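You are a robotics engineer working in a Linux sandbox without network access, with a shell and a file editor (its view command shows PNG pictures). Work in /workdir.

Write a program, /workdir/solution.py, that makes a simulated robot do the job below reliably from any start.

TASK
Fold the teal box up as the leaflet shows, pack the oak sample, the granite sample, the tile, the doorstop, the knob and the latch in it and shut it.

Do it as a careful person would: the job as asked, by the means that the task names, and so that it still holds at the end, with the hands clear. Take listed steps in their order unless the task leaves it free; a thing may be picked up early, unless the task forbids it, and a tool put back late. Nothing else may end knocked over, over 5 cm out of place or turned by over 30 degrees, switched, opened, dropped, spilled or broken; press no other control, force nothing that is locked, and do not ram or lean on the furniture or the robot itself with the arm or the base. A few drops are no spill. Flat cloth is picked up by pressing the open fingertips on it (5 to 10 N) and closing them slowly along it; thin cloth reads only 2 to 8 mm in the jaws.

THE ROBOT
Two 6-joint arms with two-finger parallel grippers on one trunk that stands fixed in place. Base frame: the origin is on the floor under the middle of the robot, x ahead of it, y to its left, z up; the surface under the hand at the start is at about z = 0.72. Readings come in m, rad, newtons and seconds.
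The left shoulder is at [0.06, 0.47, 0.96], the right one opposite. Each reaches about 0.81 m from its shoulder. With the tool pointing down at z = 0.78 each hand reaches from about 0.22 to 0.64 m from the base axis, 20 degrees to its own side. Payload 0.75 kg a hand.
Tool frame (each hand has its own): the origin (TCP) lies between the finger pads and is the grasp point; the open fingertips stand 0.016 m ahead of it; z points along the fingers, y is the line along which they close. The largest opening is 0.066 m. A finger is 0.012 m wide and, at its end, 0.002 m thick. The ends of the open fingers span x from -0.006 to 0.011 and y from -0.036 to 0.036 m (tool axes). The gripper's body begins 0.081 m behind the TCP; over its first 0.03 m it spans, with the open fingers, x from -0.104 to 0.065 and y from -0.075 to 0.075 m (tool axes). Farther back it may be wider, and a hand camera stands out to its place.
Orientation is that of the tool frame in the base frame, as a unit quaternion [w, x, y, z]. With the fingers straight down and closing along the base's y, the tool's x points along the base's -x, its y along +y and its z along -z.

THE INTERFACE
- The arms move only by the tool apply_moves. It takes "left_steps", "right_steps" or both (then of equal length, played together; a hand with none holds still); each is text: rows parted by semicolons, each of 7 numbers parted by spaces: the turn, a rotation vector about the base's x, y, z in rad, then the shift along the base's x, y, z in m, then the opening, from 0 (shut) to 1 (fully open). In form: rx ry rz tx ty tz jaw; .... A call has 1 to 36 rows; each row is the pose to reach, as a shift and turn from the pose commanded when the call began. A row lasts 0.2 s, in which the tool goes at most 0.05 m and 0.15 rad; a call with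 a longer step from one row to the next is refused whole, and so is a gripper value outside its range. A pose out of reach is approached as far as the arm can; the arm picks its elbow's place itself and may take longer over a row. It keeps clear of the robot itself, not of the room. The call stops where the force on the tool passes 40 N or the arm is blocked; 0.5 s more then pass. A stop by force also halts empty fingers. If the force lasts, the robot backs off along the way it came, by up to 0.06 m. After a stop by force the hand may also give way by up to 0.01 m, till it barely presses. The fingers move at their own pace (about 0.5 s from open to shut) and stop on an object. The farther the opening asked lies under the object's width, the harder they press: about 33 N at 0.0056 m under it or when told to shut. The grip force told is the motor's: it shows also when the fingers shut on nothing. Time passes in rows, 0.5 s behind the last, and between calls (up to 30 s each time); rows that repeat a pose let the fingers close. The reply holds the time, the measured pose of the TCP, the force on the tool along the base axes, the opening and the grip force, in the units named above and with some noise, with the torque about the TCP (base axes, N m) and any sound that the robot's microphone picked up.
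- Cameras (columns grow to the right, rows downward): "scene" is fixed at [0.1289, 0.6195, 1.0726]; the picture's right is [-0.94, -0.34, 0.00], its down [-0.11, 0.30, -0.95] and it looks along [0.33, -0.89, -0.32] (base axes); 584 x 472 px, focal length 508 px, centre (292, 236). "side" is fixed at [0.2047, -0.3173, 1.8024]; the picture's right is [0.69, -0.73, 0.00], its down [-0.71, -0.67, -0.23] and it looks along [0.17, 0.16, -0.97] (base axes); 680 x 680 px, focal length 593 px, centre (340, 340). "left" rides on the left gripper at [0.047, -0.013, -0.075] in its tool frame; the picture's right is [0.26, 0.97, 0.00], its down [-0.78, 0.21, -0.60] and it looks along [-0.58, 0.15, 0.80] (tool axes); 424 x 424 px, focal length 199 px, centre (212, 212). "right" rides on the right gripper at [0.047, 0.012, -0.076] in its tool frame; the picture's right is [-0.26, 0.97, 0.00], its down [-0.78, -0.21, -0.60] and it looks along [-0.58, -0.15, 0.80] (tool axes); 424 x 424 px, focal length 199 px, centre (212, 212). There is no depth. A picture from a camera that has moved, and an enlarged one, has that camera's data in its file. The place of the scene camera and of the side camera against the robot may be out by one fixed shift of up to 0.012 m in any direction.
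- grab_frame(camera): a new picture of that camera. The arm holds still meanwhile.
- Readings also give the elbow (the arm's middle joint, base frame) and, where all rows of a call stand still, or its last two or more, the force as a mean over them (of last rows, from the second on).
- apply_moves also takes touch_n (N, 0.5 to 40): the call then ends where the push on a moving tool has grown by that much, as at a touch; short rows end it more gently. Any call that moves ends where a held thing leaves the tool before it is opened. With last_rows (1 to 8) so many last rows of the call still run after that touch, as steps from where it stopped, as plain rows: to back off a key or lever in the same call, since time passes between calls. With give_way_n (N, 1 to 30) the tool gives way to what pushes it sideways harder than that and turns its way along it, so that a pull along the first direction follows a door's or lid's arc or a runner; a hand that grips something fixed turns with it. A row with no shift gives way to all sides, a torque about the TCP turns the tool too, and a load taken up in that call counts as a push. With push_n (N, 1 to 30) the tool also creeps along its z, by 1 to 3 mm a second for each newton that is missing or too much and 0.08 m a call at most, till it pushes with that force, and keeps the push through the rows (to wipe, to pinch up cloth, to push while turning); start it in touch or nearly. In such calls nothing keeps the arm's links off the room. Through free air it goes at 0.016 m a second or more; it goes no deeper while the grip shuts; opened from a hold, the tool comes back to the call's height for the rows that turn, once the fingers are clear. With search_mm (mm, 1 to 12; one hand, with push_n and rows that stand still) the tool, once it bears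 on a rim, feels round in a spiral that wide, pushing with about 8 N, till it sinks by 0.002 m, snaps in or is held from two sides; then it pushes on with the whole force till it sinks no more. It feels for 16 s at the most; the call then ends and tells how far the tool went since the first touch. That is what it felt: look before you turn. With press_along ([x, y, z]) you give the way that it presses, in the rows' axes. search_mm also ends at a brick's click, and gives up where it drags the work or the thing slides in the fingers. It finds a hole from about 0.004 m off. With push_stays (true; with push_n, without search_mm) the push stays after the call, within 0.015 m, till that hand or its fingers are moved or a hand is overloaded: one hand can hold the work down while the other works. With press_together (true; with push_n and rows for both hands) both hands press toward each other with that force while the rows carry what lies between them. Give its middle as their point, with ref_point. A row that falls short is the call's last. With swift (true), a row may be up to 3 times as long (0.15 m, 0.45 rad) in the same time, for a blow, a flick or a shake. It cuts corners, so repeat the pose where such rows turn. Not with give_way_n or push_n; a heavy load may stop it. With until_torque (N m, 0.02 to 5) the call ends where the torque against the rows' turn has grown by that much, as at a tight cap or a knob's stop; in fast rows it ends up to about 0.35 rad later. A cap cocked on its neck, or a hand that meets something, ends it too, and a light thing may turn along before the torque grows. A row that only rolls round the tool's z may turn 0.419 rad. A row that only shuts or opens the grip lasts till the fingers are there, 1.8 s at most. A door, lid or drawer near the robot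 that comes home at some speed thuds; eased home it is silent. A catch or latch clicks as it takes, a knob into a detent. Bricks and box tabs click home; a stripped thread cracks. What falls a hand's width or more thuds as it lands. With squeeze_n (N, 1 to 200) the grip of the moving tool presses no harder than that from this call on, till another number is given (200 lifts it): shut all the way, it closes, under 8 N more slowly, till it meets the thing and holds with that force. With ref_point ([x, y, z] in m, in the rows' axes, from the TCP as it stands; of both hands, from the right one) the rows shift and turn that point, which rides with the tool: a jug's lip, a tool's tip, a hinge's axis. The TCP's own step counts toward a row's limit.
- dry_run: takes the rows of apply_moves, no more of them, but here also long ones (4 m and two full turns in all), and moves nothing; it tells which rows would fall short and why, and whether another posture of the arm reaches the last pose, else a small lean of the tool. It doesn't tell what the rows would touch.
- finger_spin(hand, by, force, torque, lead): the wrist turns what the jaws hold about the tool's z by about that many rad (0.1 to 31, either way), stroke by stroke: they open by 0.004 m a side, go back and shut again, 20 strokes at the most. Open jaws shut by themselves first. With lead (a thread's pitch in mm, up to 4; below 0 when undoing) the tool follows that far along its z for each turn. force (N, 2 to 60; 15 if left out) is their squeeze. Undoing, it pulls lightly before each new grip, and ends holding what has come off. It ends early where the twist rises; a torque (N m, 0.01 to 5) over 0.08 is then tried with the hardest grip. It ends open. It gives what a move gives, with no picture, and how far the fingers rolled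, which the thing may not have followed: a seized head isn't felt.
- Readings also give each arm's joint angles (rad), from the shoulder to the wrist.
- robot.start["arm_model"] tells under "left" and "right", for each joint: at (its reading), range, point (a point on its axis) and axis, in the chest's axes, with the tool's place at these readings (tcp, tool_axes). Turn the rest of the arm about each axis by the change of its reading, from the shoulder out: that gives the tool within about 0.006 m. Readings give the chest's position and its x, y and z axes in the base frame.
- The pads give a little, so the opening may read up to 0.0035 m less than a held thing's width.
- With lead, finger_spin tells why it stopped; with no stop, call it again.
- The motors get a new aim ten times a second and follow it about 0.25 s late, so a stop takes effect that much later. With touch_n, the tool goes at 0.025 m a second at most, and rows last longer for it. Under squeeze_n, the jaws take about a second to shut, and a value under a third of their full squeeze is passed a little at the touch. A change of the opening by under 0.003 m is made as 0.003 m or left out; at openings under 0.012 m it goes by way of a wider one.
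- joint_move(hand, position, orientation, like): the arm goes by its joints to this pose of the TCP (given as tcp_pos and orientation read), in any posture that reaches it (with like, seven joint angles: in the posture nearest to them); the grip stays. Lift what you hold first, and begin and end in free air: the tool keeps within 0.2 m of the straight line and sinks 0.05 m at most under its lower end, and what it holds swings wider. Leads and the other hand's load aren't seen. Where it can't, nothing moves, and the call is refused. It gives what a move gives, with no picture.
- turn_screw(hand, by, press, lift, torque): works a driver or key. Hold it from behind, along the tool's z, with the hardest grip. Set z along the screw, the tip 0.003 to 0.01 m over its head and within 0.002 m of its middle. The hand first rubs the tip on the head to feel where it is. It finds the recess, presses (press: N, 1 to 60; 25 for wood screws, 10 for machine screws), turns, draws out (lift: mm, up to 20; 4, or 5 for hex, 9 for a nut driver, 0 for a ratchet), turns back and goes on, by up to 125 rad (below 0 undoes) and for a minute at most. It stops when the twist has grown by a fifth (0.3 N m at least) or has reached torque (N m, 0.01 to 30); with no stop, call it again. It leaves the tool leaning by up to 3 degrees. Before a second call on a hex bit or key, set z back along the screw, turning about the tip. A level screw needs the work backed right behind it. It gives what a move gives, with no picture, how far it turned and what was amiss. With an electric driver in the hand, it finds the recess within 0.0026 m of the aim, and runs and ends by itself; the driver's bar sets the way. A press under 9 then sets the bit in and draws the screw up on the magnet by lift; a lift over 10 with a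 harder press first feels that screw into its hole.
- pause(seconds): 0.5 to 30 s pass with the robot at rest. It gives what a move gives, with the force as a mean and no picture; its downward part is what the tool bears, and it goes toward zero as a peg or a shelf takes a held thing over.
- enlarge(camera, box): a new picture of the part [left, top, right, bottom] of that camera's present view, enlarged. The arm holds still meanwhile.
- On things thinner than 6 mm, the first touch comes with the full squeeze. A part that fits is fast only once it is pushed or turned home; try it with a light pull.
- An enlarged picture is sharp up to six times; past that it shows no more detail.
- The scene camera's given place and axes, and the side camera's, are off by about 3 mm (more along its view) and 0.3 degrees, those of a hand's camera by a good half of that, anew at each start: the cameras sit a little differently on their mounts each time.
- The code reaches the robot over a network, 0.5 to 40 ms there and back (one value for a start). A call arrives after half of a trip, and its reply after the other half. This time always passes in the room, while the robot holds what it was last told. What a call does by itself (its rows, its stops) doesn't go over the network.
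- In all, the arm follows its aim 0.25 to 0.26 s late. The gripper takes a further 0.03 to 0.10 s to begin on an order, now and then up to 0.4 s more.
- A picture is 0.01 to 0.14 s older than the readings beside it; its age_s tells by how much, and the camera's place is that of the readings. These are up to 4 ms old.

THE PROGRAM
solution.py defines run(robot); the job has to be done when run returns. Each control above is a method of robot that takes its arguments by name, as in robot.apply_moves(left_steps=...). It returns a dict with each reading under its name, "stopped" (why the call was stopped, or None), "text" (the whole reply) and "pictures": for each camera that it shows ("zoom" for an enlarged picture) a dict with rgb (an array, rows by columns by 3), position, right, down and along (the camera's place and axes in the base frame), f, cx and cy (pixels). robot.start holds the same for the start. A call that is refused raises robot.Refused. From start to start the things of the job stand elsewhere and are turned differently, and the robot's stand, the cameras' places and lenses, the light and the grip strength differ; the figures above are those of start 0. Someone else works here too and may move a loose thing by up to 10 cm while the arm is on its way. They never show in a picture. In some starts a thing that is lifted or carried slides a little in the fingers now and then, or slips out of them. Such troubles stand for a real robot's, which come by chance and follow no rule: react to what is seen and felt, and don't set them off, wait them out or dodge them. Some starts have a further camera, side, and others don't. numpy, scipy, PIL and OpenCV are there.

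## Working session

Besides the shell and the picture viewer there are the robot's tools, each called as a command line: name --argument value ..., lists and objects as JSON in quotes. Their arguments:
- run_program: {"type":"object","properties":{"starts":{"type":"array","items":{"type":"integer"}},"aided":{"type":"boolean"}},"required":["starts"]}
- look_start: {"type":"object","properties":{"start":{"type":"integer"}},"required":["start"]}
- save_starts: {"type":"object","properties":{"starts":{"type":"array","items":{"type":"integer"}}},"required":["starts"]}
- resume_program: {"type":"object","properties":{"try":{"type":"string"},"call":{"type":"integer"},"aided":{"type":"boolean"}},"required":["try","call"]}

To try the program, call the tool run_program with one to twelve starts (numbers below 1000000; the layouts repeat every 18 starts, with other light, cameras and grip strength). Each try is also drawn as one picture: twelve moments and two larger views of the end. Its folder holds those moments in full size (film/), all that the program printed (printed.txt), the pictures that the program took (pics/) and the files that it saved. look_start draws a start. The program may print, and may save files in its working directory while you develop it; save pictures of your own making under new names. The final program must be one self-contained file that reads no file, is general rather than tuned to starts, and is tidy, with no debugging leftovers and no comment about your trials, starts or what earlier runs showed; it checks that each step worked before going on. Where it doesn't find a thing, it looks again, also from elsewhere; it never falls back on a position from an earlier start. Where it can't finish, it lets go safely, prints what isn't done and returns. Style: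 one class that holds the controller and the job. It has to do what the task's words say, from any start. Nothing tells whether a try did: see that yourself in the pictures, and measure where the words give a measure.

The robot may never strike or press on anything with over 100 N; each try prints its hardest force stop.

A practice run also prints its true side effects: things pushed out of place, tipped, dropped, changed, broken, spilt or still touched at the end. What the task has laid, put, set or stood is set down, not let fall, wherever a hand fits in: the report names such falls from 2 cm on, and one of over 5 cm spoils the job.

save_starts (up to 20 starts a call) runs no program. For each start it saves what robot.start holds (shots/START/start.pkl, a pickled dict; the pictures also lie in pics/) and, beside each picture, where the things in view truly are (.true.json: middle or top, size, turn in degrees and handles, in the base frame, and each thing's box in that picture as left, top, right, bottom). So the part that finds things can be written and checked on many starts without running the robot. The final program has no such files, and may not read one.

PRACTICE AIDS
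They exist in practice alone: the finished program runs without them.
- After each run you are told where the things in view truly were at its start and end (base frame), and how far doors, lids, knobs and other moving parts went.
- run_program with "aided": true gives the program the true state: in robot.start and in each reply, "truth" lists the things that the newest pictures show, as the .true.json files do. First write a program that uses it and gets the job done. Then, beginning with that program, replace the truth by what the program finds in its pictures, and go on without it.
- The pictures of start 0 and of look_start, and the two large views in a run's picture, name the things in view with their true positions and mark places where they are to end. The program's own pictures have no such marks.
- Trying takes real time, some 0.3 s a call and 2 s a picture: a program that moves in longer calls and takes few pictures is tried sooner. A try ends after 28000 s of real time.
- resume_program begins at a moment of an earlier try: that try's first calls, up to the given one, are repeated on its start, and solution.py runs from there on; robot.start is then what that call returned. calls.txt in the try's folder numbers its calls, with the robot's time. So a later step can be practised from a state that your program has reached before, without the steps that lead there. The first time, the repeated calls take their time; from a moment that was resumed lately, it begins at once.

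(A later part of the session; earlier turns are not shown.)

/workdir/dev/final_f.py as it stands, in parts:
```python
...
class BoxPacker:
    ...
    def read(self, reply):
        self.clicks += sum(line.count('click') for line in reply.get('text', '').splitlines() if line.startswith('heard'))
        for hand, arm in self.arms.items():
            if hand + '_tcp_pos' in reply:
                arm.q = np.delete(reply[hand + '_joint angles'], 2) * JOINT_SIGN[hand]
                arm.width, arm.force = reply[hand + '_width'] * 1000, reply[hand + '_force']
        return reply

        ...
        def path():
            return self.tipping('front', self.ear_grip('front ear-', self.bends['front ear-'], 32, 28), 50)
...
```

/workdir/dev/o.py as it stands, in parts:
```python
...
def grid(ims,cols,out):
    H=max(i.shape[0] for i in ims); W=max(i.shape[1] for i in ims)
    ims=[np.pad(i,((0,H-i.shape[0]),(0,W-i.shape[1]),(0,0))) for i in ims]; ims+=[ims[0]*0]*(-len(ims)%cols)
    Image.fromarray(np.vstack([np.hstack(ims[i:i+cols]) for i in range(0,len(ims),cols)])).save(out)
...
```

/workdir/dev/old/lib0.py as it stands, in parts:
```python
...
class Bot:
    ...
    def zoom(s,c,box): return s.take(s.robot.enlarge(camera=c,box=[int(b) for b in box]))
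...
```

run_program --starts '[181,182,183,184,185,186,187,188,189,190]'

```text
start 181: the program ran to its end; ended at 1513 s after 793 calls; force stops 0; side effects: none; picture: runs/113_start181/film.png
truly, at the start (base frame, m): teal box middle [0.466, -0.304, 0.721], turned 163.0 degrees; oak sample middle [0.311, -0.078, 0.729], turned 119.0 degrees; teal box inside top [0.465, -0.305, 0.723], turned 163.0 degrees; granite sample middle [0.558, 0.08, 0.729], turned 3.0 degrees; tile middle [0.412, 0.08, 0.729], turned -104.0 degrees; doorstop middle [0.423, -0.055, 0.731], turned -2.0 degrees; knob middle [0.254, 0.062, 0.731], turned -50.0 degrees; latch middle [0.524, -0.024, 0.73], turned 71.0 degrees; teal box back wall middle [0.429, -0.424, 0.721], turned to -0.0 degrees (shut 90.0, open 0.0); teal box right side middle [0.35, -0.268, 0.721], turned to 0.0 degrees (shut 90.0, open 0.0); teal box right back ear middle [0.313, -0.388, 0.721], turned to 0.0 degrees (shut 90.0, open 0.0); teal box left side middle [0.582, -0.339, 0.721], turned to 0.0 degrees (shut 90.0, open 0.0); teal box left back ear middle [0.545, -0.459, 0.721], turned to 0.0 degrees (shut 90.0, open 0.0); teal box front wall middle [0.503, -0.183, 0.721], turned to -0.0 degrees (shut 90.0, open 0.0); teal box right front ear middle [0.388, -0.146, 0.721], turned to -0.0 degrees (shut 90.0, open 0.0); teal box lid middle [0.393, -0.54, 0.721], turned to 0.0 degrees (shut 90.0, open 0.0)
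truly, at the end (base frame, m): teal box middle [0.345, -0.099, 0.721], turned -172.0 degrees; oak sample middle [0.302, -0.157, 0.732], turned -82.0 degrees; teal box inside top [0.345, -0.101, 0.723], turned -172.0 degrees; granite sample middle [0.387, -0.049, 0.732], turned -80.0 degrees; tile middle [0.288, -0.064, 0.732], turned -81.0 degrees; doorstop middle [0.405, -0.152, 0.734], turned -15.0 degrees; knob middle [0.396, -0.105, 0.734], turned -41.0 degrees; latch middle [0.347, -0.106, 0.733], turned -81.0 degrees; teal box right back ear middle [0.29, -0.206, 0.746], turned to 89.7 degrees (shut 90.0, open 0.0); teal box back wall middle [0.359, -0.2, 0.746], turned to 90.1 degrees (shut 90.0, open 0.0); teal box left back ear middle [0.427, -0.187, 0.746], turned to 89.7 degrees (shut 90.0, open 0.0); teal box lid middle [0.346, -0.104, 0.767], turned to 91.9 degrees (shut 90.0, open 0.0); teal box right lid wing middle [0.254, -0.114, 0.748], turned to 88.6 degrees (shut 90.0, open 0.0); teal box right side middle [0.249, -0.112, 0.746], turned to 89.4 degrees (shut 90.0, open 0.0)
truly, parts that move: teal box back wall turns from 90 (shut) to 0 (open) degrees: -0 at the start, -0.9 to 90.1 on the way, 90.1 at the end; teal box right side turns from 90 (shut) to 0 (open) degrees: 0 at the start, -0.1 to 139 on the way, 89.4 at the end; teal box right back ear turns from 90 (shut) to 0 (open) degrees: 0 at the start, -7.8 to 154.3 on the way, 89.7 at the end; teal box left side turns from 90 (shut) to 0 (open) degrees: 0 at the start, -0.9 to 138.5 on the way, 89.1 at the end; teal box left back ear turns from 90 (shut) to 0 (open) degrees: 0 at the start, -6.2 to 158.4 on the way, 89.7 at the end; teal box front wall turns from 90 (shut) to 0 (open) degrees: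 -0 at the start, -1.5 to 90.6 on the way, 89.4 at the end; teal box right front ear turns from 90 (shut) to 0 (open) degrees: -0 at the start, -6.8 to 151.7 on the way, 89.6 at the end; teal box lid turns from 90 (shut) to 0 (open) degrees: 0 at the start, -7.4 to 92 on the way, 91.9 at the end
turn ears did not work: the box is not where it was
pack did not work: stopped in row 5 (left hand): the held thing left the tool; the commanded pose is now the measured one
The box is folded, packed and shut.

start 182: the program ran to its end; ended at 1550 s after 811 calls; force stops 0; side effects: none; picture: runs/113_start182/film.png
truly, at the start (base frame, m): teal box middle [0.329, -0.356, 0.721], turned 142.0 degrees; oak sample middle [0.418, 0.023, 0.729], turned -2.0 degrees; teal box inside top [0.328, -0.357, 0.723], turned 142.0 degrees; granite sample middle [0.293, 0.13, 0.729], turned 3.0 degrees; tile middle [0.504, -0.048, 0.729], turned -86.0 degrees; doorstop middle [0.263, 0.044, 0.731], turned -35.0 degrees; knob middle [0.416, 0.11, 0.731], turned 92.0 degrees; latch middle [0.314, -0.068, 0.73], turned 143.0 degrees; teal box front wall middle [0.406, -0.256, 0.721], turned to -0.0 degrees (shut 90.0, open 0.0); teal box wall top middle [0.423, -0.233, 0.721], turned to -0.0 degrees (shut 90.0, open 0.0); teal box right front ear middle [0.31, -0.181, 0.721], turned to -0.0 degrees (shut 90.0, open 0.0); teal box right side middle [0.233, -0.282, 0.721], turned to 0.0 degrees (shut 90.0, open 0.0); teal box inner wall middle [0.439, -0.212, 0.721], turned to 0.0 degrees (shut 90.0, open 0.0); teal box left front ear middle [0.502, -0.328, 0.721], turned to -0.0 degrees (shut 90.0, open 0.0); teal box left side middle [0.425, -0.43,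 0.721], turned to 0.0 degrees (shut 90.0, open 0.0); teal box back wall middle [0.252, -0.456, 0.721], turned to -0.0 degrees (shut 90.0, open 0.0)
truly, at the end (base frame, m): teal box middle [0.409, -0.201, 0.721], turned -179.0 degrees; oak sample middle [0.458, -0.156, 0.732], turned 91.0 degrees; teal box inside top [0.409, -0.203, 0.723], turned -179.0 degrees; granite sample middle [0.358, -0.256, 0.732], turned 91.0 degrees; tile middle [0.358, -0.158, 0.732], turned -89.0 degrees; doorstop middle [0.46, -0.259, 0.734], turned 56.0 degrees; knob middle [0.461, -0.215, 0.734], turned 143.0 degrees; latch middle [0.408, -0.205, 0.733], turned 91.0 degrees; teal box right back ear middle [0.341, -0.3, 0.746], turned to 90.0 degrees (shut 90.0, open 0.0); teal box back wall middle [0.41, -0.304, 0.746], turned to 87.4 degrees (shut 90.0, open 0.0); teal box lid middle [0.409, -0.209, 0.773], turned to 91.3 degrees (shut 90.0, open 0.0); teal box right lid wing middle [0.317, -0.206, 0.753], turned to 89.3 degrees (shut 90.0, open 0.0); teal box left back ear middle [0.479, -0.299, 0.746], turned to 90.0 degrees (shut 90.0, open 0.0); teal box right side middle [0.312, -0.203, 0.746], turned to 89.4 degrees (shut 90.0, open 0.0); teal box left lid wing middle [0.501, -0.204, 0.753], turned to 89.0 degrees (shut 90.0, open 0.0); teal box left side middle [0.505, -0.2, 0.746], turned to 89.4 degrees (shut 90.0, open 0.0)
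truly, parts that move: teal box front wall turns from 90 (shut) to 0 (open) degrees: -0 at the start, -1.4 to 90.9 on the way, 89.4 at the end; teal box wall top turns from 90 (shut) to 0 (open) degrees: -0 at the start, -2.1 to 102.6 on the way, 89.4 at the end; teal box right front ear turns from 90 (shut) to 0 (open) degrees: -0 at the start, -9.4 to 157.6 on the way, 89.6 at the end; teal box right side turns from 90 (shut) to 0 (open) degrees: 0 at the start, -0.2 to 140.5 on the way, 89.4 at the end; teal box inner wall turns from 90 (shut) to 0 (open) degrees: 0 at the start, 0 to 109.1 on the way, 89.8 at the end; teal box left front ear turns from 90 (shut) to 0 (open) degrees: -0 at the start, -9.1 to 157.9 on the way, 89.6 at the end; teal box left side turns from 90 (shut) to 0 (open) degrees: 0 at the start, -0.1 to 140.3 on the way, 89.4 at the end; teal box back wall turns from 90 (shut) to 0 (open) degrees: -0 at the start, -0.8 to 87.4 on the way, 87.4 at the end
curl rim did not work: the box is not where it was
curl rim did not work: the box is not where it was
pack did not work: stopped in row 9 (left hand): the held thing left the tool; the commanded pose is now the measured one
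The box is folded, packed and shut.

start 183: the program ran to its end; ended at 1335 s after 687 calls; force stops 0; side effects: none; picture: runs/113_start183/film.png
truly, at the start (base frame, m): teal box middle [0.367, -0.092, 0.721], turned -158.0 degrees; oak sample middle [0.277, 0.293, 0.729], turned 31.0 degrees; teal box inside top [0.368, -0.094, 0.723], turned -158.0 degrees; granite sample middle [0.437, 0.395, 0.729], turned -49.0 degrees; tile middle [0.593, 0.185, 0.729], turned 82.0 degrees; doorstop middle [0.347, 0.387, 0.731], turned 165.0 degrees; knob middle [0.327, 0.209, 0.731], turned -171.0 degrees; latch middle [0.418, 0.268, 0.73], turned 136.0 degrees; teal box front wall middle [0.319, 0.024, 0.721], turned to -0.0 degrees (shut 90.0, open 0.0); teal box wall top middle [0.308, 0.05, 0.721], turned to -0.0 degrees (shut 90.0, open 0.0); teal box right front ear middle [0.207, -0.021, 0.721], turned to -0.0 degrees (shut 90.0, open 0.0); teal box inner wall middle [0.298, 0.076, 0.721], turned to 0.0 degrees (shut 90.0, open 0.0); teal box right side middle [0.255, -0.138, 0.721], turned to 0.0 degrees (shut 90.0, open 0.0); teal box left front ear middle [0.43, 0.072, 0.721], turned to -0.0 degrees (shut 90.0, open 0.0); teal box left side middle [0.479, -0.046, 0.721], turned to 0.0 degrees (shut 90.0, open 0.0); teal box back wall middle [0.415, -0.209, 0.721], turned to -0.0 degrees (shut 90.0, open 0.0)
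truly, at the end (base frame, m): teal box middle [0.364, -0.083, 0.721], turned -155.0 degrees; oak sample middle [0.342, -0.155, 0.732], turned 115.0 degrees; teal box inside top [0.365, -0.085, 0.723], turned -155.0 degrees; granite sample middle [0.298, -0.066, 0.732], turned -65.0 degrees; tile middle [0.389, -0.023, 0.732], turned 116.0 degrees; doorstop middle [0.437, -0.117, 0.734], turned -68.0 degrees; knob middle [0.416, -0.081, 0.734], turned -55.0 degrees; latch middle [0.364, -0.088, 0.733], turned -65.0 degrees; teal box right back ear middle [0.344, -0.202, 0.746], turned to 89.6 degrees (shut 90.0, open 0.0); teal box back wall middle [0.408, -0.175, 0.746], turned to 90.0 degrees (shut 90.0, open 0.0); teal box right lid wing middle [0.282, -0.125, 0.748], turned to 88.3 degrees (shut 90.0, open 0.0); teal box right side middle [0.277, -0.125, 0.746], turned to 89.4 degrees (shut 90.0, open 0.0); teal box left back ear middle [0.469, -0.143, 0.746], turned to 89.6 degrees (shut 90.0, open 0.0); teal box lid middle [0.366, -0.088, 0.767], turned to 91.9 degrees (shut 90.0, open 0.0)
truly, parts that move: teal box front wall turns from 90 (shut) to 0 (open) degrees: -0 at the start, -1.1 to 90.5 on the way, 89.4 at the end; teal box wall top turns from 90 (shut) to 0 (open) degrees: -0 at the start, -0.1 to 102.2 on the way, 90.1 at the end; teal box right front ear turns from 90 (shut) to 0 (open) degrees: -0 at the start, -5.4 to 159.1 on the way, 89.6 at the end; teal box inner wall turns from 90 (shut) to 0 (open) degrees: 0 at the start, 0 to 109.7 on the way, 89.1 at the end; teal box right side turns from 90 (shut) to 0 (open) degrees: 0 at the start, -0.1 to 138.1 on the way, 89.4 at the end; teal box left front ear turns from 90 (shut) to 0 (open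) degrees: -0 at the start, -8.1 to 158.3 on the way, 89.6 at the end; teal box left side turns from 90 (shut) to 0 (open) degrees: 0 at the start, 0 to 139.3 on the way, 89.2 at the end; teal box back wall turns from 90 (shut) to 0 (open) degrees: -0 at the start, -0.8 to 90 on the way, 90 at the end
The box is folded, packed and shut.

start 184: the program ran to its end; ended at 1424 s after 735 calls; force stops 0; side effects: none; picture: runs/113_start184/film.png
truly, at the start (base frame, m): teal box middle [0.335, -0.306, 0.721], turned 160.0 degrees; oak sample middle [0.491, -0.029, 0.729], turned -56.0 degrees; teal box inside top [0.334, -0.307, 0.723], turned 160.0 degrees; granite sample middle [0.238, 0.051, 0.729], turned -150.0 degrees; tile middle [0.431, 0.186, 0.729], turned 157.0 degrees; doorstop middle [0.583, -0.036, 0.731], turned -178.0 degrees; knob middle [0.415, 0.103, 0.731], turned 134.0 degrees; latch middle [0.355, -0.017, 0.73], turned -174.0 degrees; teal box right front ear middle [0.266, -0.144, 0.721], turned to -0.0 degrees (shut 90.0, open 0.0); teal box wall top middle [0.388, -0.161, 0.721], turned to -0.0 degrees (shut 90.0, open 0.0); teal box front wall middle [0.379, -0.187, 0.721], turned to -0.0 degrees (shut 90.0, open 0.0); teal box inner wall middle [0.398, -0.136, 0.721], turned to 0.0 degrees (shut 90.0, open 0.0); teal box right side middle [0.221, -0.264, 0.721], turned to 0.0 degrees (shut 90.0, open 0.0); teal box left front ear middle [0.493, -0.228, 0.721], turned to -0.0 degrees (shut 90.0, open 0.0); teal box left side middle [0.448, -0.348, 0.721], turned to 0.0 degrees (shut 90.0, open 0.0); teal box right back ear middle [0.178, -0.382, 0.721], turned to 0.0 degrees (shut 90.0, open 0.0)
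truly, at the end (base frame, m): teal box middle [0.402, -0.22, 0.721], turned 180.0 degrees; oak sample middle [0.353, -0.274, 0.732], turned -93.0 degrees; teal box inside top [0.402, -0.221, 0.723], turned 180.0 degrees; granite sample middle [0.453, -0.174, 0.732], turned 90.0 degrees; tile middle [0.352, -0.172, 0.732], turned -91.0 degrees; doorstop middle [0.453, -0.279, 0.734], turned 81.0 degrees; knob middle [0.455, -0.234, 0.734], turned -175.0 degrees; latch middle [0.404, -0.225, 0.733], turned 91.0 degrees; teal box right back ear middle [0.332, -0.318, 0.746], turned to 89.6 degrees (shut 90.0, open 0.0); teal box back wall middle [0.401, -0.321, 0.746], turned to 90.1 degrees (shut 90.0, open 0.0); teal box lid middle [0.402, -0.225, 0.767], turned to 91.9 degrees (shut 90.0, open 0.0); teal box right lid wing middle [0.31, -0.221, 0.748], turned to 89.5 degrees (shut 90.0, open 0.0); teal box left back ear middle [0.471, -0.319, 0.746], turned to 89.6 degrees (shut 90.0, open 0.0); teal box right side middle [0.305, -0.219, 0.746], turned to 89.4 degrees (shut 90.0, open 0.0); teal box left lid wing middle [0.495, -0.223, 0.748], turned to 88.6 degrees (shut 90.0, open 0.0); teal box left side middle [0.499, -0.22, 0.746], turned to 89.4 degrees (shut 90.0, open 0.0)
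truly, parts that move: teal box right front ear turns from 90 (shut) to 0 (open) degrees: -0 at the start, -6.6 to 157.4 on the way, 89.6 at the end; teal box wall top turns from 90 (shut) to 0 (open) degrees: -0 at the start, -0.2 to 104.4 on the way, 89.2 at the end; teal box front wall turns from 90 (shut) to 0 (open) degrees: -0 at the start, -1.2 to 90.5 on the way, 89.4 at the end; teal box inner wall turns from 90 (shut) to 0 (open) degrees: 0 at the start, 0 to 109.8 on the way, 90 at the end; teal box right side turns from 90 (shut) to 0 (open) degrees: 0 at the start, -0.1 to 138.6 on the way, 89.4 at the end; teal box left front ear turns from 90 (shut) to 0 (open) degrees: -0 at the start, -6.1 to 158.3 on the way, 89.6 at the end; teal box left side turns from 90 (shut) to 0 (open) degrees: 0 at the start, -0.1 to 138.6 on the way, 89.4 at the end; teal box right back ear turns from 90 (shut) to 0 (open) degrees: 0 at the start, -6.4 to 157.8 on the way, 89.6 at the end
The box is folded, packed and shut.

start 185: the program ran to its end; ended at 1416 s after 744 calls; force stops 0; side effects: none; picture: runs/113_start185/film.png
truly, at the start (base frame, m): teal box middle [0.34, -0.156, 0.721], turned -167.0 degrees; oak sample middle [0.373, 0.221, 0.729], turned -10.0 degrees; teal box inside top [0.34, -0.158, 0.723], turned -167.0 degrees; granite sample middle [0.613, 0.169, 0.729], turned 45.0 degrees; tile middle [0.476, 0.22, 0.729], turned 139.0 degrees; doorstop middle [0.562, 0.071, 0.731], turned -97.0 degrees; knob middle [0.304, 0.282, 0.731], turned -83.0 degrees; latch middle [0.423, 0.123, 0.73], turned 14.0 degrees; teal box front wall middle [0.311, -0.033, 0.721], turned to -0.0 degrees (shut 90.0, open 0.0); teal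 box wall top middle [0.305, -0.006, 0.721], turned to -0.0 degrees (shut 90.0, open 0.0); teal box inner wall middle [0.298, 0.02, 0.721], turned to 0.0 degrees (shut 90.0, open 0.0); teal box right front ear middle [0.193, -0.06, 0.721], turned to -0.0 degrees (shut 90.0, open 0.0); teal box right side middle [0.222, -0.184, 0.721], turned to 0.0 degrees (shut 90.0, open 0.0); teal box left front ear middle [0.429, -0.005, 0.721], turned to -0.0 degrees (shut 90.0, open 0.0); teal box left side middle [0.458, -0.129, 0.721], turned to 0.0 degrees (shut 90.0, open 0.0); teal box back wall middle [0.368, -0.279, 0.721], turned to -0.0 degrees (shut 90.0, open 0.0)
truly, at the end (base frame, m): teal box middle [0.363, -0.104, 0.721], turned -163.0 degrees; oak sample middle [0.397, -0.047, 0.732], turned 107.0 degrees; teal box inside top [0.364, -0.106, 0.723], turned -163.0 degrees; granite sample middle [0.334, -0.171, 0.732], turned -69.0 degrees; tile middle [0.302, -0.077, 0.732], turned 107.0 degrees; doorstop middle [0.43, -0.14, 0.734], turned -79.0 degrees; knob middle [0.42, -0.102, 0.734], turned 25.0 degrees; latch middle [0.367, -0.113, 0.733], turned 108.0 degrees; teal box right back ear middle [0.327, -0.219, 0.746], turned to 89.8 degrees (shut 90.0, open 0.0); teal box back wall middle [0.394, -0.201, 0.746], turned to 90.3 degrees (shut 90.0, open 0.0); teal box right lid wing middle [0.276, -0.134, 0.748], turned to 88.6 degrees (shut 90.0, open 0.0); teal box right side middle [0.271, -0.133, 0.746], turned to 89.4 degrees (shut 90.0, open 0.0); teal box left back ear middle [0.459, -0.178, 0.746], turned to 89.8 degrees (shut 90.0, open 0.0); teal box lid middle [0.365, -0.109, 0.767], turned to 91.6 degrees (shut 90.0, open 0.0)
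truly, parts that move: teal box front wall turns from 90 (shut) to 0 (open) degrees: -0 at the start, -0.9 to 90.6 on the way, 89.4 at the end; teal box wall top turns from 90 (shut) to 0 (open) degrees: -0 at the start, -0.2 to 103.5 on the way, 90.2 at the end; teal box inner wall turns from 90 (shut) to 0 (open) degrees: 0 at the start, 0 to 109.8 on the way, 88.9 at the end; teal box right front ear turns from 90 (shut) to 0 (open) degrees: -0 at the start, -6.1 to 157.8 on the way, 89.6 at the end; teal box right side turns from 90 (shut) to 0 (open) degrees: 0 at the start, -0.1 to 138.6 on the way, 89.4 at the end; teal box left front ear turns from 90 (shut) to 0 (open) degrees: -0 at the start, -5.6 to 157.2 on the way, 89.6 at the end; teal box left side turns from 90 (shut) to 0 (open) degrees: 0 at the start, -0.2 to 138.3 on the way, 89.2 at the end; teal box back wall turns from 90 (shut) to 0 (open) degrees: -0 at the start, -1 to 90.3 on the way, 90.3 at the end
bend tuck did not work: the right hand holds 0.0 mm
The box is folded, packed and shut.

start 186: the program ran to its end; ended at 1338 s after 701 calls; force stops 0; side effects: none; picture: runs/113_start186/film.png
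truly, at the start (base frame, m): teal box middle [0.447, -0.156, 0.721], turned -170.0 degrees; oak sample middle [0.268, 0.173, 0.729], turned -67.0 degrees; teal box inside top [0.447, -0.158, 0.723], turned -170.0 degrees; granite sample middle [0.565, 0.218, 0.729], turned -100.0 degrees; tile middle [0.437, 0.289, 0.729], turned 39.0 degrees; doorstop middle [0.36, 0.123, 0.731], turned -65.0 degrees; knob middle [0.588, 0.107, 0.731], turned -72.0 degrees; latch middle [0.464, 0.148, 0.73], turned 172.0 degrees; teal box right front ear middle [0.306, -0.051, 0.721], turned to -0.0 degrees (shut 90.0, open 0.0); teal box right side middle [0.327, -0.177, 0.721], turned to 0.0 degrees (shut 90.0, open 0.0); teal box front wall middle [0.425, -0.032, 0.721], turned to -0.0 degrees (shut 90.0, open 0.0); teal box wall top middle [0.421, -0.004, 0.721], turned to -0.0 degrees (shut 90.0, open 0.0); teal box inner wall middle [0.416, 0.023, 0.721], turned to 0.0 degrees (shut 90.0, open 0.0); teal box right back ear middle [0.349, -0.301, 0.721], turned to 0.0 degrees (shut 90.0, open 0.0); teal box back wall middle [0.468, -0.281, 0.721], turned to -0.0 degrees (shut 90.0, open 0.0); teal box left front ear middle [0.544, -0.01, 0.721], turned to -0.0 degrees (shut 90.0, open 0.0)
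truly, at the end (base frame, m): teal box middle [0.346, -0.101, 0.721], turned -172.0 degrees; oak sample middle [0.306, -0.163, 0.732], turned 97.0 degrees; teal box inside top [0.346, -0.103, 0.723], turned -172.0 degrees; granite sample middle [0.39, -0.048, 0.732], turned -83.0 degrees; tile middle [0.292, -0.062, 0.732], turned 97.0 degrees; doorstop middle [0.407, -0.151, 0.734], turned 43.0 degrees; knob middle [0.398, -0.103, 0.734], turned -44.0 degrees; latch middle [0.35, -0.11, 0.733], turned -83.0 degrees; teal box right back ear middle [0.291, -0.208, 0.746], turned to 89.7 degrees (shut 90.0, open 0.0); teal box back wall middle [0.36, -0.202, 0.746], turned to 89.2 degrees (shut 90.0, open 0.0); teal box left back ear middle [0.428, -0.189, 0.746], turned to 89.7 degrees (shut 90.0, open 0.0); teal box lid middle [0.347, -0.107, 0.768], turned to 92.2 degrees (shut 90.0, open 0.0); teal box right lid wing middle [0.255, -0.116, 0.749], turned to 89.6 degrees (shut 90.0, open 0.0); teal box right side middle [0.25, -0.114, 0.746], turned to 89.3 degrees (shut 90.0, open 0.0)
truly, parts that move: teal box right front ear turns from 90 (shut) to 0 (open) degrees: -0 at the start, -6.4 to 158.2 on the way, 89.6 at the end; teal box right side turns from 90 (shut) to 0 (open) degrees: 0 at the start, -1.1 to 138.8 on the way, 89.3 at the end; teal box front wall turns from 90 (shut) to 0 (open) degrees: -0 at the start, -2.2 to 90.5 on the way, 89.4 at the end; teal box wall top turns from 90 (shut) to 0 (open) degrees: -0 at the start, -0.1 to 103.7 on the way, 90.4 at the end; teal box inner wall turns from 90 (shut) to 0 (open) degrees: 0 at the start, -1.4 to 108.9 on the way, 88.8 at the end; teal box right back ear turns from 90 (shut) to 0 (open)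 degrees: 0 at the start, -7.1 to 157.9 on the way, 89.7 at the end; teal box back wall turns from 90 (shut) to 0 (open) degrees: -0 at the start, -1.1 to 89.2 on the way, 89.2 at the end; teal box left front ear turns from 90 (shut) to 0 (open) degrees: -0 at the start, -9.6 to 157.9 on the way, 89.6 at the end
The box is folded, packed and shut.

start 187: the program ran to its end; ended at 1362 s after 690 calls; force stops 0; side effects: none; picture: runs/113_start187/film.png
truly, at the start (base frame, m): teal box middle [0.371, -0.232, 0.721], turned -157.0 degrees; oak sample middle [0.396, 0.089, 0.729], turned 101.0 degrees; teal box inside top [0.372, -0.233, 0.723], turned -157.0 degrees; granite sample middle [0.506, 0.188, 0.729], turned -92.0 degrees; tile middle [0.527, 0.022, 0.729], turned -156.0 degrees; doorstop middle [0.277, 0.03, 0.731], turned -13.0 degrees; knob middle [0.6, -0.05, 0.731], turned -174.0 degrees; latch middle [0.285, 0.139, 0.73], turned -127.0 degrees; teal box left front ear middle [0.432, -0.067, 0.721], turned to -0.0 degrees (shut 90.0, open 0.0); teal box inner wall middle [0.3, -0.065, 0.721], turned to 0.0 degrees (shut 90.0, open 0.0); teal box front wall middle [0.322, -0.116, 0.721], turned to -0.0 degrees (shut 90.0, open 0.0); teal box wall top middle [0.311, -0.09, 0.721], turned to -0.0 degrees (shut 90.0, open 0.0); teal box right front ear middle [0.21, -0.162, 0.721], turned to -0.0 degrees (shut 90.0, open 0.0); teal box right side middle [0.26, -0.279, 0.721], turned to 0.0 degrees (shut 90.0, open 0.0); teal box left side middle [0.483, -0.184, 0.721], turned to 0.0 degrees (shut 90.0, open 0.0); teal box back wall middle [0.421, -0.348, 0.721], turned to -0.0 degrees (shut 90.0, open 0.0)
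truly, at the end (base frame, m): teal box middle [0.41, -0.141, 0.721], turned -169.0 degrees; oak sample middle [0.354, -0.106, 0.732], turned -81.0 degrees; teal box inside top [0.41, -0.142, 0.723], turned -169.0 degrees; granite sample middle [0.452, -0.088, 0.732], turned -80.0 degrees; tile middle [0.375, -0.205, 0.732], turned -79.0 degrees; doorstop middle [0.474, -0.192, 0.734], turned -93.0 degrees; knob middle [0.463, -0.146, 0.734], turned -110.0 degrees; latch middle [0.409, -0.149, 0.733], turned -80.0 degrees; teal box right back ear middle [0.36, -0.25, 0.746], turned to 89.6 degrees (shut 90.0, open 0.0); teal box back wall middle [0.429, -0.24, 0.746], turned to 90.0 degrees (shut 90.0, open 0.0); teal box right lid wing middle [0.32, -0.16, 0.748], turned to 90.5 degrees (shut 90.0, open 0.0); teal box right side middle [0.315, -0.158, 0.746], turned to 89.4 degrees (shut 90.0, open 0.0); teal box left back ear middle [0.496, -0.225, 0.746], turned to 89.6 degrees (shut 90.0, open 0.0); teal box lid middle [0.411, -0.146, 0.767], turned to 92.0 degrees (shut 90.0, open 0.0)
truly, parts that move: teal box left front ear turns from 90 (shut) to 0 (open) degrees: -0 at the start, -7.1 to 156.9 on the way, 89.6 at the end; teal box inner wall turns from 90 (shut) to 0 (open) degrees: 0 at the start, 0 to 108.9 on the way, 90.2 at the end; teal box front wall turns from 90 (shut) to 0 (open) degrees: -0 at the start, -1.9 to 90.7 on the way, 89.4 at the end; teal box wall top turns from 90 (shut) to 0 (open) degrees: -0 at the start, -0.2 to 99.1 on the way, 89 at the end; teal box right front ear turns from 90 (shut) to 0 (open) degrees: -0 at the start, -6.7 to 158.2 on the way, 89.6 at the end; teal box right side turns from 90 (shut) to 0 (open) degrees: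 0 at the start, -0.1 to 138.7 on the way, 89.4 at the end; teal box left side turns from 90 (shut) to 0 (open) degrees: 0 at the start, -0.9 to 139 on the way, 89.1 at the end; teal box back wall turns from 90 (shut) to 0 (open) degrees: -0 at the start, -0.7 to 90 on the way, 90 at the end
The box is folded, packed and shut.

start 188: the program ran to its end; ended at 1433 s after 735 calls; force stops 0; side effects: none; picture: runs/113_start188/film.png
truly, at the start (base frame, m): teal box middle [0.367, -0.185, 0.721], turned 153.0 degrees; oak sample middle [0.264, 0.211, 0.729], turned -100.0 degrees; teal box inside top [0.366, -0.186, 0.723], turned 153.0 degrees; granite sample middle [0.286, 0.102, 0.729], turned 27.0 degrees; tile middle [0.423, 0.148, 0.729], turned 83.0 degrees; doorstop middle [0.483, 0.235, 0.731], turned -178.0 degrees; knob middle [0.409, 0.263, 0.731], turned 176.0 degrees; latch middle [0.546, 0.055, 0.73], turned -29.0 degrees; teal box right front ear middle [0.316, -0.016, 0.721], turned to -0.0 degrees (shut 90.0, open 0.0); teal box right side middle [0.259, -0.13, 0.721], turned to 0.0 degrees (shut 90.0, open 0.0); teal box front wall middle [0.424, -0.072, 0.721], turned to -0.0 degrees (shut 90.0, open 0.0); teal box wall top middle [0.436, -0.047, 0.721], turned to -0.0 degrees (shut 90.0, open 0.0); teal box inner wall middle [0.449, -0.023, 0.721], turned to 0.0 degrees (shut 90.0, open 0.0); teal box right back ear middle [0.202, -0.242, 0.721], turned to 0.0 degrees (shut 90.0, open 0.0); teal box left front ear middle [0.532, -0.126, 0.721], turned to -0.0 degrees (shut 90.0, open 0.0); teal box left side middle [0.475, -0.239, 0.721], turned to 0.0 degrees (shut 90.0, open 0.0)
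truly, at the end (base frame, m): teal box middle [0.359, -0.109, 0.721], turned -163.0 degrees; oak sample middle [0.33, -0.178, 0.732], turned -74.0 degrees; teal box inside top [0.36, -0.111, 0.723], turned -163.0 degrees; granite sample middle [0.391, -0.053, 0.732], turned -73.0 degrees; tile middle [0.295, -0.085, 0.732], turned 108.0 degrees; doorstop middle [0.423, -0.152, 0.734], turned -60.0 degrees; knob middle [0.412, -0.11, 0.734], turned -46.0 degrees; latch middle [0.359, -0.117, 0.733], turned -73.0 degrees; teal box right back ear middle [0.321, -0.224, 0.746], turned to 89.6 degrees (shut 90.0, open 0.0); teal box back wall middle [0.389, -0.207, 0.746], turned to 89.7 degrees (shut 90.0, open 0.0); teal box right lid wing middle [0.272, -0.138, 0.748], turned to 89.6 degrees (shut 90.0, open 0.0); teal box right side middle [0.267, -0.137, 0.746], turned to 89.4 degrees (shut 90.0, open 0.0); teal box left back ear middle [0.454, -0.184, 0.746], turned to 89.6 degrees (shut 90.0, open 0.0); teal box lid middle [0.361, -0.114, 0.767], turned to 92.3 degrees (shut 90.0, open 0.0)
truly, parts that move: teal box right front ear turns from 90 (shut) to 0 (open) degrees: -0 at the start, -6 to 158 on the way, 89.6 at the end; teal box right side turns from 90 (shut) to 0 (open) degrees: 0 at the start, -0.1 to 138.3 on the way, 89.4 at the end; teal box front wall turns from 90 (shut) to 0 (open) degrees: -0 at the start, -1.6 to 91 on the way, 89.4 at the end; teal box wall top turns from 90 (shut) to 0 (open) degrees: -0 at the start, -0.1 to 101.7 on the way, 86.8 at the end; teal box inner wall turns from 90 (shut) to 0 (open) degrees: 0 at the start, 0 to 110.7 on the way, 92.3 at the end; teal box right back ear turns from 90 (shut) to 0 (open) degrees: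 0 at the start, -5.9 to 158.9 on the way, 89.6 at the end; teal box left front ear turns from 90 (shut) to 0 (open) degrees: -0 at the start, -7.4 to 158.6 on the way, 89.6 at the end; teal box left side turns from 90 (shut) to 0 (open) degrees: 0 at the start, -0.1 to 139.6 on the way, 89 at the end
pack did not work: the box is not where it was
The box is folded, packed and shut.

start 189: the program ran to its end; ended at 1962 s after 1027 calls; force stops 0; side effects: none; picture: runs/113_start189/film.png
truly, at the start (base frame, m): teal box middle [0.384, -0.353, 0.721], turned -151.0 degrees; oak sample middle [0.293, 0.035, 0.729], turned 102.0 degrees; teal box inside top [0.385, -0.355, 0.723], turned -151.0 degrees; granite sample middle [0.595, -0.075, 0.729], turned 37.0 degrees; tile middle [0.54, 0.15, 0.729], turned -178.0 degrees; doorstop middle [0.435, -0.013, 0.731], turned 130.0 degrees; knob middle [0.291, 0.142, 0.731], turned 3.0 degrees; latch middle [0.59, 0.037, 0.73], turned 172.0 degrees; teal box front wall middle [0.323, -0.243, 0.721], turned to -0.0 degrees (shut 90.0, open 0.0); teal box wall top middle [0.309, -0.219, 0.721], turned to -0.0 degrees (shut 90.0, open 0.0); teal box inner wall middle [0.296, -0.195, 0.721], turned to 0.0 degrees (shut 90.0, open 0.0); teal box left front ear middle [0.428, -0.183, 0.721], turned to -0.0 degrees (shut 90.0, open 0.0); teal box left side middle [0.49, -0.295, 0.721], turned to 0.0 degrees (shut 90.0, open 0.0); teal box right front ear middle [0.216, -0.301, 0.721], turned to -0.0 degrees (shut 90.0, open 0.0); teal box right side middle [0.278, -0.412, 0.721], turned to 0.0 degrees (shut 90.0, open 0.0); teal box back wall middle [0.446, -0.464, 0.721], turned to -0.0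 degrees (shut 90.0, open 0.0)
truly, at the end (base frame, m): teal box middle [0.344, -0.102, 0.721], turned -172.0 degrees; oak sample middle [0.384, -0.052, 0.732], turned 99.0 degrees; teal box inside top [0.344, -0.104, 0.723], turned -172.0 degrees; granite sample middle [0.307, -0.172, 0.732], turned 97.0 degrees; tile middle [0.286, -0.068, 0.732], turned 98.0 degrees; doorstop middle [0.41, -0.16, 0.734], turned 53.0 degrees; knob middle [0.395, -0.107, 0.734], turned 130.0 degrees; latch middle [0.344, -0.098, 0.733], turned 96.0 degrees; teal box right back ear middle [0.29, -0.21, 0.746], turned to 89.4 degrees (shut 90.0, open 0.0); teal box back wall middle [0.359, -0.204, 0.746], turned to 87.4 degrees (shut 90.0, open 0.0); teal box left back ear middle [0.427, -0.189, 0.746], turned to 89.4 degrees (shut 90.0, open 0.0); teal box lid middle [0.345, -0.109, 0.771], turned to 92.4 degrees (shut 90.0, open 0.0); teal box right lid wing middle [0.253, -0.119, 0.752], turned to 89.1 degrees (shut 90.0, open 0.0); teal box right side middle [0.248, -0.116, 0.746], turned to 89.4 degrees (shut 90.0, open 0.0); teal box left lid wing middle [0.436, -0.092, 0.752], turned to 88.5 degrees (shut 90.0, open 0.0)
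truly, parts that move: teal box front wall turns from 90 (shut) to 0 (open) degrees: -0 at the start, -7.1 to 107.8 on the way, 89.4 at the end; teal box wall top turns from 90 (shut) to 0 (open) degrees: -0 at the start, -0.1 to 88.4 on the way, 86.7 at the end; teal box inner wall turns from 90 (shut) to 0 (open) degrees: 0 at the start, -2.8 to 109.1 on the way, 92.5 at the end; teal box left front ear turns from 90 (shut) to 0 (open) degrees: -0 at the start, -9.5 to 156.5 on the way, 89.6 at the end; teal box left side turns from 90 (shut) to 0 (open) degrees: 0 at the start, 0 to 139.5 on the way, 89 at the end; teal box right front ear turns from 90 (shut) to 0 (open) degrees: -0 at the start, -7.3 to 154.7 on the way, 89.6 at the end; teal box right side turns from 90 (shut) to 0 (open) degrees: 0 at the start, -0.3 to 139 on the way, 89.4 at the end; teal box back wall turns from 90 (shut) to 0 (open) degrees: -0 at the start, -1 to 87.4 on the way, 87.4 at the end
turn ears did not work: the box is not where it was
stand side did not work: a pose was out of reach
curl rim did not work: the box is not where it was
pack did not work: the box is not where it was
The box is folded, packed and shut.

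start 190: the program ran to its end; ended at 1587 s after 794 calls; force stops 0; side effects: none; picture: runs/113_start190/film.png
truly, at the start (base frame, m): teal box middle [0.432, -0.242, 0.721], turned 157.0 degrees; oak sample middle [0.431, 0.028, 0.729], turned -38.0 degrees; teal box inside top [0.431, -0.244, 0.723], turned 157.0 degrees; granite sample middle [0.464, 0.131, 0.729], turned 172.0 degrees; tile middle [0.595, 0.255, 0.729], turned 10.0 degrees; doorstop middle [0.317, 0.102, 0.731], turned -146.0 degrees; knob middle [0.385, 0.285, 0.731], turned -137.0 degrees; latch middle [0.638, 0.092, 0.73], turned 44.0 degrees; teal box right front ear middle [0.371, -0.078, 0.721], turned to -0.0 degrees (shut 90.0, open 0.0); teal box right side middle [0.32, -0.195, 0.721], turned to 0.0 degrees (shut 90.0, open 0.0); teal box front wall middle [0.482, -0.126, 0.721], turned to -0.0 degrees (shut 90.0, open 0.0); teal box wall top middle [0.493, -0.101, 0.721], turned to -0.0 degrees (shut 90.0, open 0.0); teal box inner wall middle [0.503, -0.076, 0.721], turned to 0.0 degrees (shut 90.0, open 0.0); teal box right back ear middle [0.271, -0.31, 0.721], turned to 0.0 degrees (shut 90.0, open 0.0); teal box back wall middle [0.382, -0.359, 0.721], turned to -0.0 degrees (shut 90.0, open 0.0); teal box left front ear middle [0.593, -0.173, 0.721], turned to -0.0 degrees (shut 90.0, open 0.0)
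truly, at the end (base frame, m): teal box middle [0.366, -0.103, 0.721], turned -163.0 degrees; oak sample middle [0.335, -0.168, 0.732], turned -74.0 degrees; teal box inside top [0.366, -0.105, 0.723], turned -163.0 degrees; granite sample middle [0.401, -0.044, 0.732], turned 107.0 degrees; tile middle [0.306, -0.074, 0.732], turned -73.0 degrees; doorstop middle [0.436, -0.146, 0.734], turned 91.0 degrees; knob middle [0.42, -0.1, 0.734], turned -28.0 degrees; latch middle [0.37, -0.113, 0.733], turned 108.0 degrees; teal box right back ear middle [0.329, -0.218, 0.746], turned to 89.4 degrees (shut 90.0, open 0.0); teal box back wall middle [0.397, -0.201, 0.746], turned to 87.3 degrees (shut 90.0, open 0.0); teal box right lid wing middle [0.279, -0.134, 0.753], turned to 89.3 degrees (shut 90.0, open 0.0); teal box left back ear middle [0.461, -0.176, 0.746], turned to 89.4 degrees (shut 90.0, open 0.0); teal box right side middle [0.273, -0.132, 0.746], turned to 89.4 degrees (shut 90.0, open 0.0); teal box lid middle [0.368, -0.11, 0.772], turned to 91.8 degrees (shut 90.0, open 0.0)
truly, parts that move: teal box right front ear turns from 90 (shut) to 0 (open) degrees: -0 at the start, -6.5 to 157.8 on the way, 89.6 at the end; teal box right side turns from 90 (shut) to 0 (open) degrees: 0 at the start, -0.1 to 138.6 on the way, 89.4 at the end; teal box front wall turns from 90 (shut) to 0 (open) degrees: -0 at the start, -1.5 to 90.6 on the way, 89.4 at the end; teal box wall top turns from 90 (shut) to 0 (open) degrees: -0 at the start, -0.2 to 102.4 on the way, 89.9 at the end; teal box inner wall turns from 90 (shut) to 0 (open) degrees: 0 at the start, 0 to 108.9 on the way, 89.2 at the end; teal box right back ear turns from 90 (shut) to 0 (open) degrees: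 0 at the start, -6.3 to 157.9 on the way, 89.4 at the end; teal box back wall turns from 90 (shut) to 0 (open) degrees: -0 at the start, -1.1 to 87.3 on the way, 87.3 at the end; teal box left front ear turns from 90 (shut) to 0 (open) degrees: -0 at the start, -6.8 to 159.9 on the way, 89.6 at the end
The box is folded, packed and shut.
```

```bash
cd /workdir/dev && cat ends.py && python3 ends.py 113
```

```text
"""ends.py RUN: montage of the shut boxes in the last film frames"""
import sys,glob,cv2,numpy as np
tiles=[]
for d in sorted(glob.glob('/workdir/runs/%s*'%sys.argv[1])):
    im=cv2.imread(sorted(glob.glob(d+'/film/*.png'))[-1]); hsv=cv2.cvtColor(im,cv2.COLOR_BGR2HSV)
    m=((hsv[...,0]>75)&(hsv[...,0]<100)&(hsv[...,1]>90)).astype('uint8'); m[:im.shape[0]//3]=0
    n,l,s,c=cv2.connectedComponentsWithStats(cv2.morphologyEx(m,cv2.MORPH_CLOSE,np.ones((7,7))))
    x,y=c[1+s[1:,4].argmax()].astype(int); im=cv2.copyMakeBorder(im,90,90,90,90,0)
    t=cv2.resize(im[y+30:y+150,x:x+180],None,fx=2.2,fy=2.2,interpolation=cv2.INTER_CUBIC)
    cv2.putText(t,d.split('start')[-1],(4,20),0,0.7,(0,0,255),2); tiles.append(t)
while len(tiles)%4: tiles.append(tiles[0]*0)
cv2.imwrite('/tmp/a.png',np.vstack([np.hstack(tiles[i:i+4]) for i in range(0,len(tiles),4)]))
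```

View /tmp/a.png

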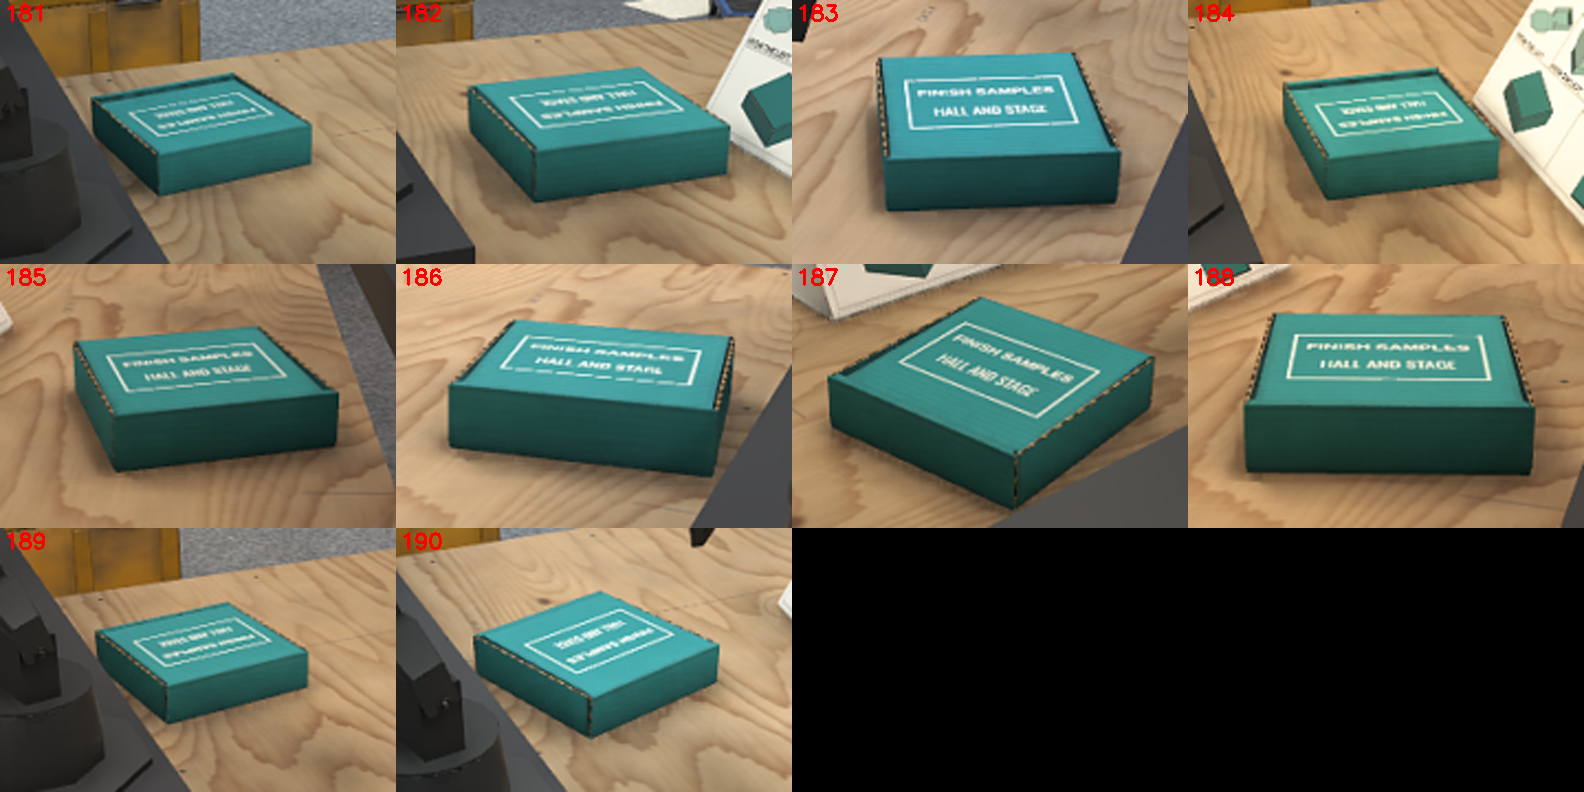

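```bash
cd /workdir/dev && cat > front.py <<'EOF'
import sys; A=sys.argv[1:]
exec(open('o.py').read())
ims=[]
for R in [R for a in A for R in sorted(glob.glob('/workdir/runs/%s*'%a))]:
    f=max(glob.glob(R+'/pics/*zoom.png'),key=lambda f:int(os.path.basename(f).split('_')[0]))
    im=np.array(Image.open(f).convert('RGB').resize((300,300))); cv2.putText(im,R[-3:],(4,20),0,.7,(255,0,0),2); ims.append(im)
grid(ims,5,'/tmp/a.png')
EOF
python3 front.py 113
```

```text
(no output)
```

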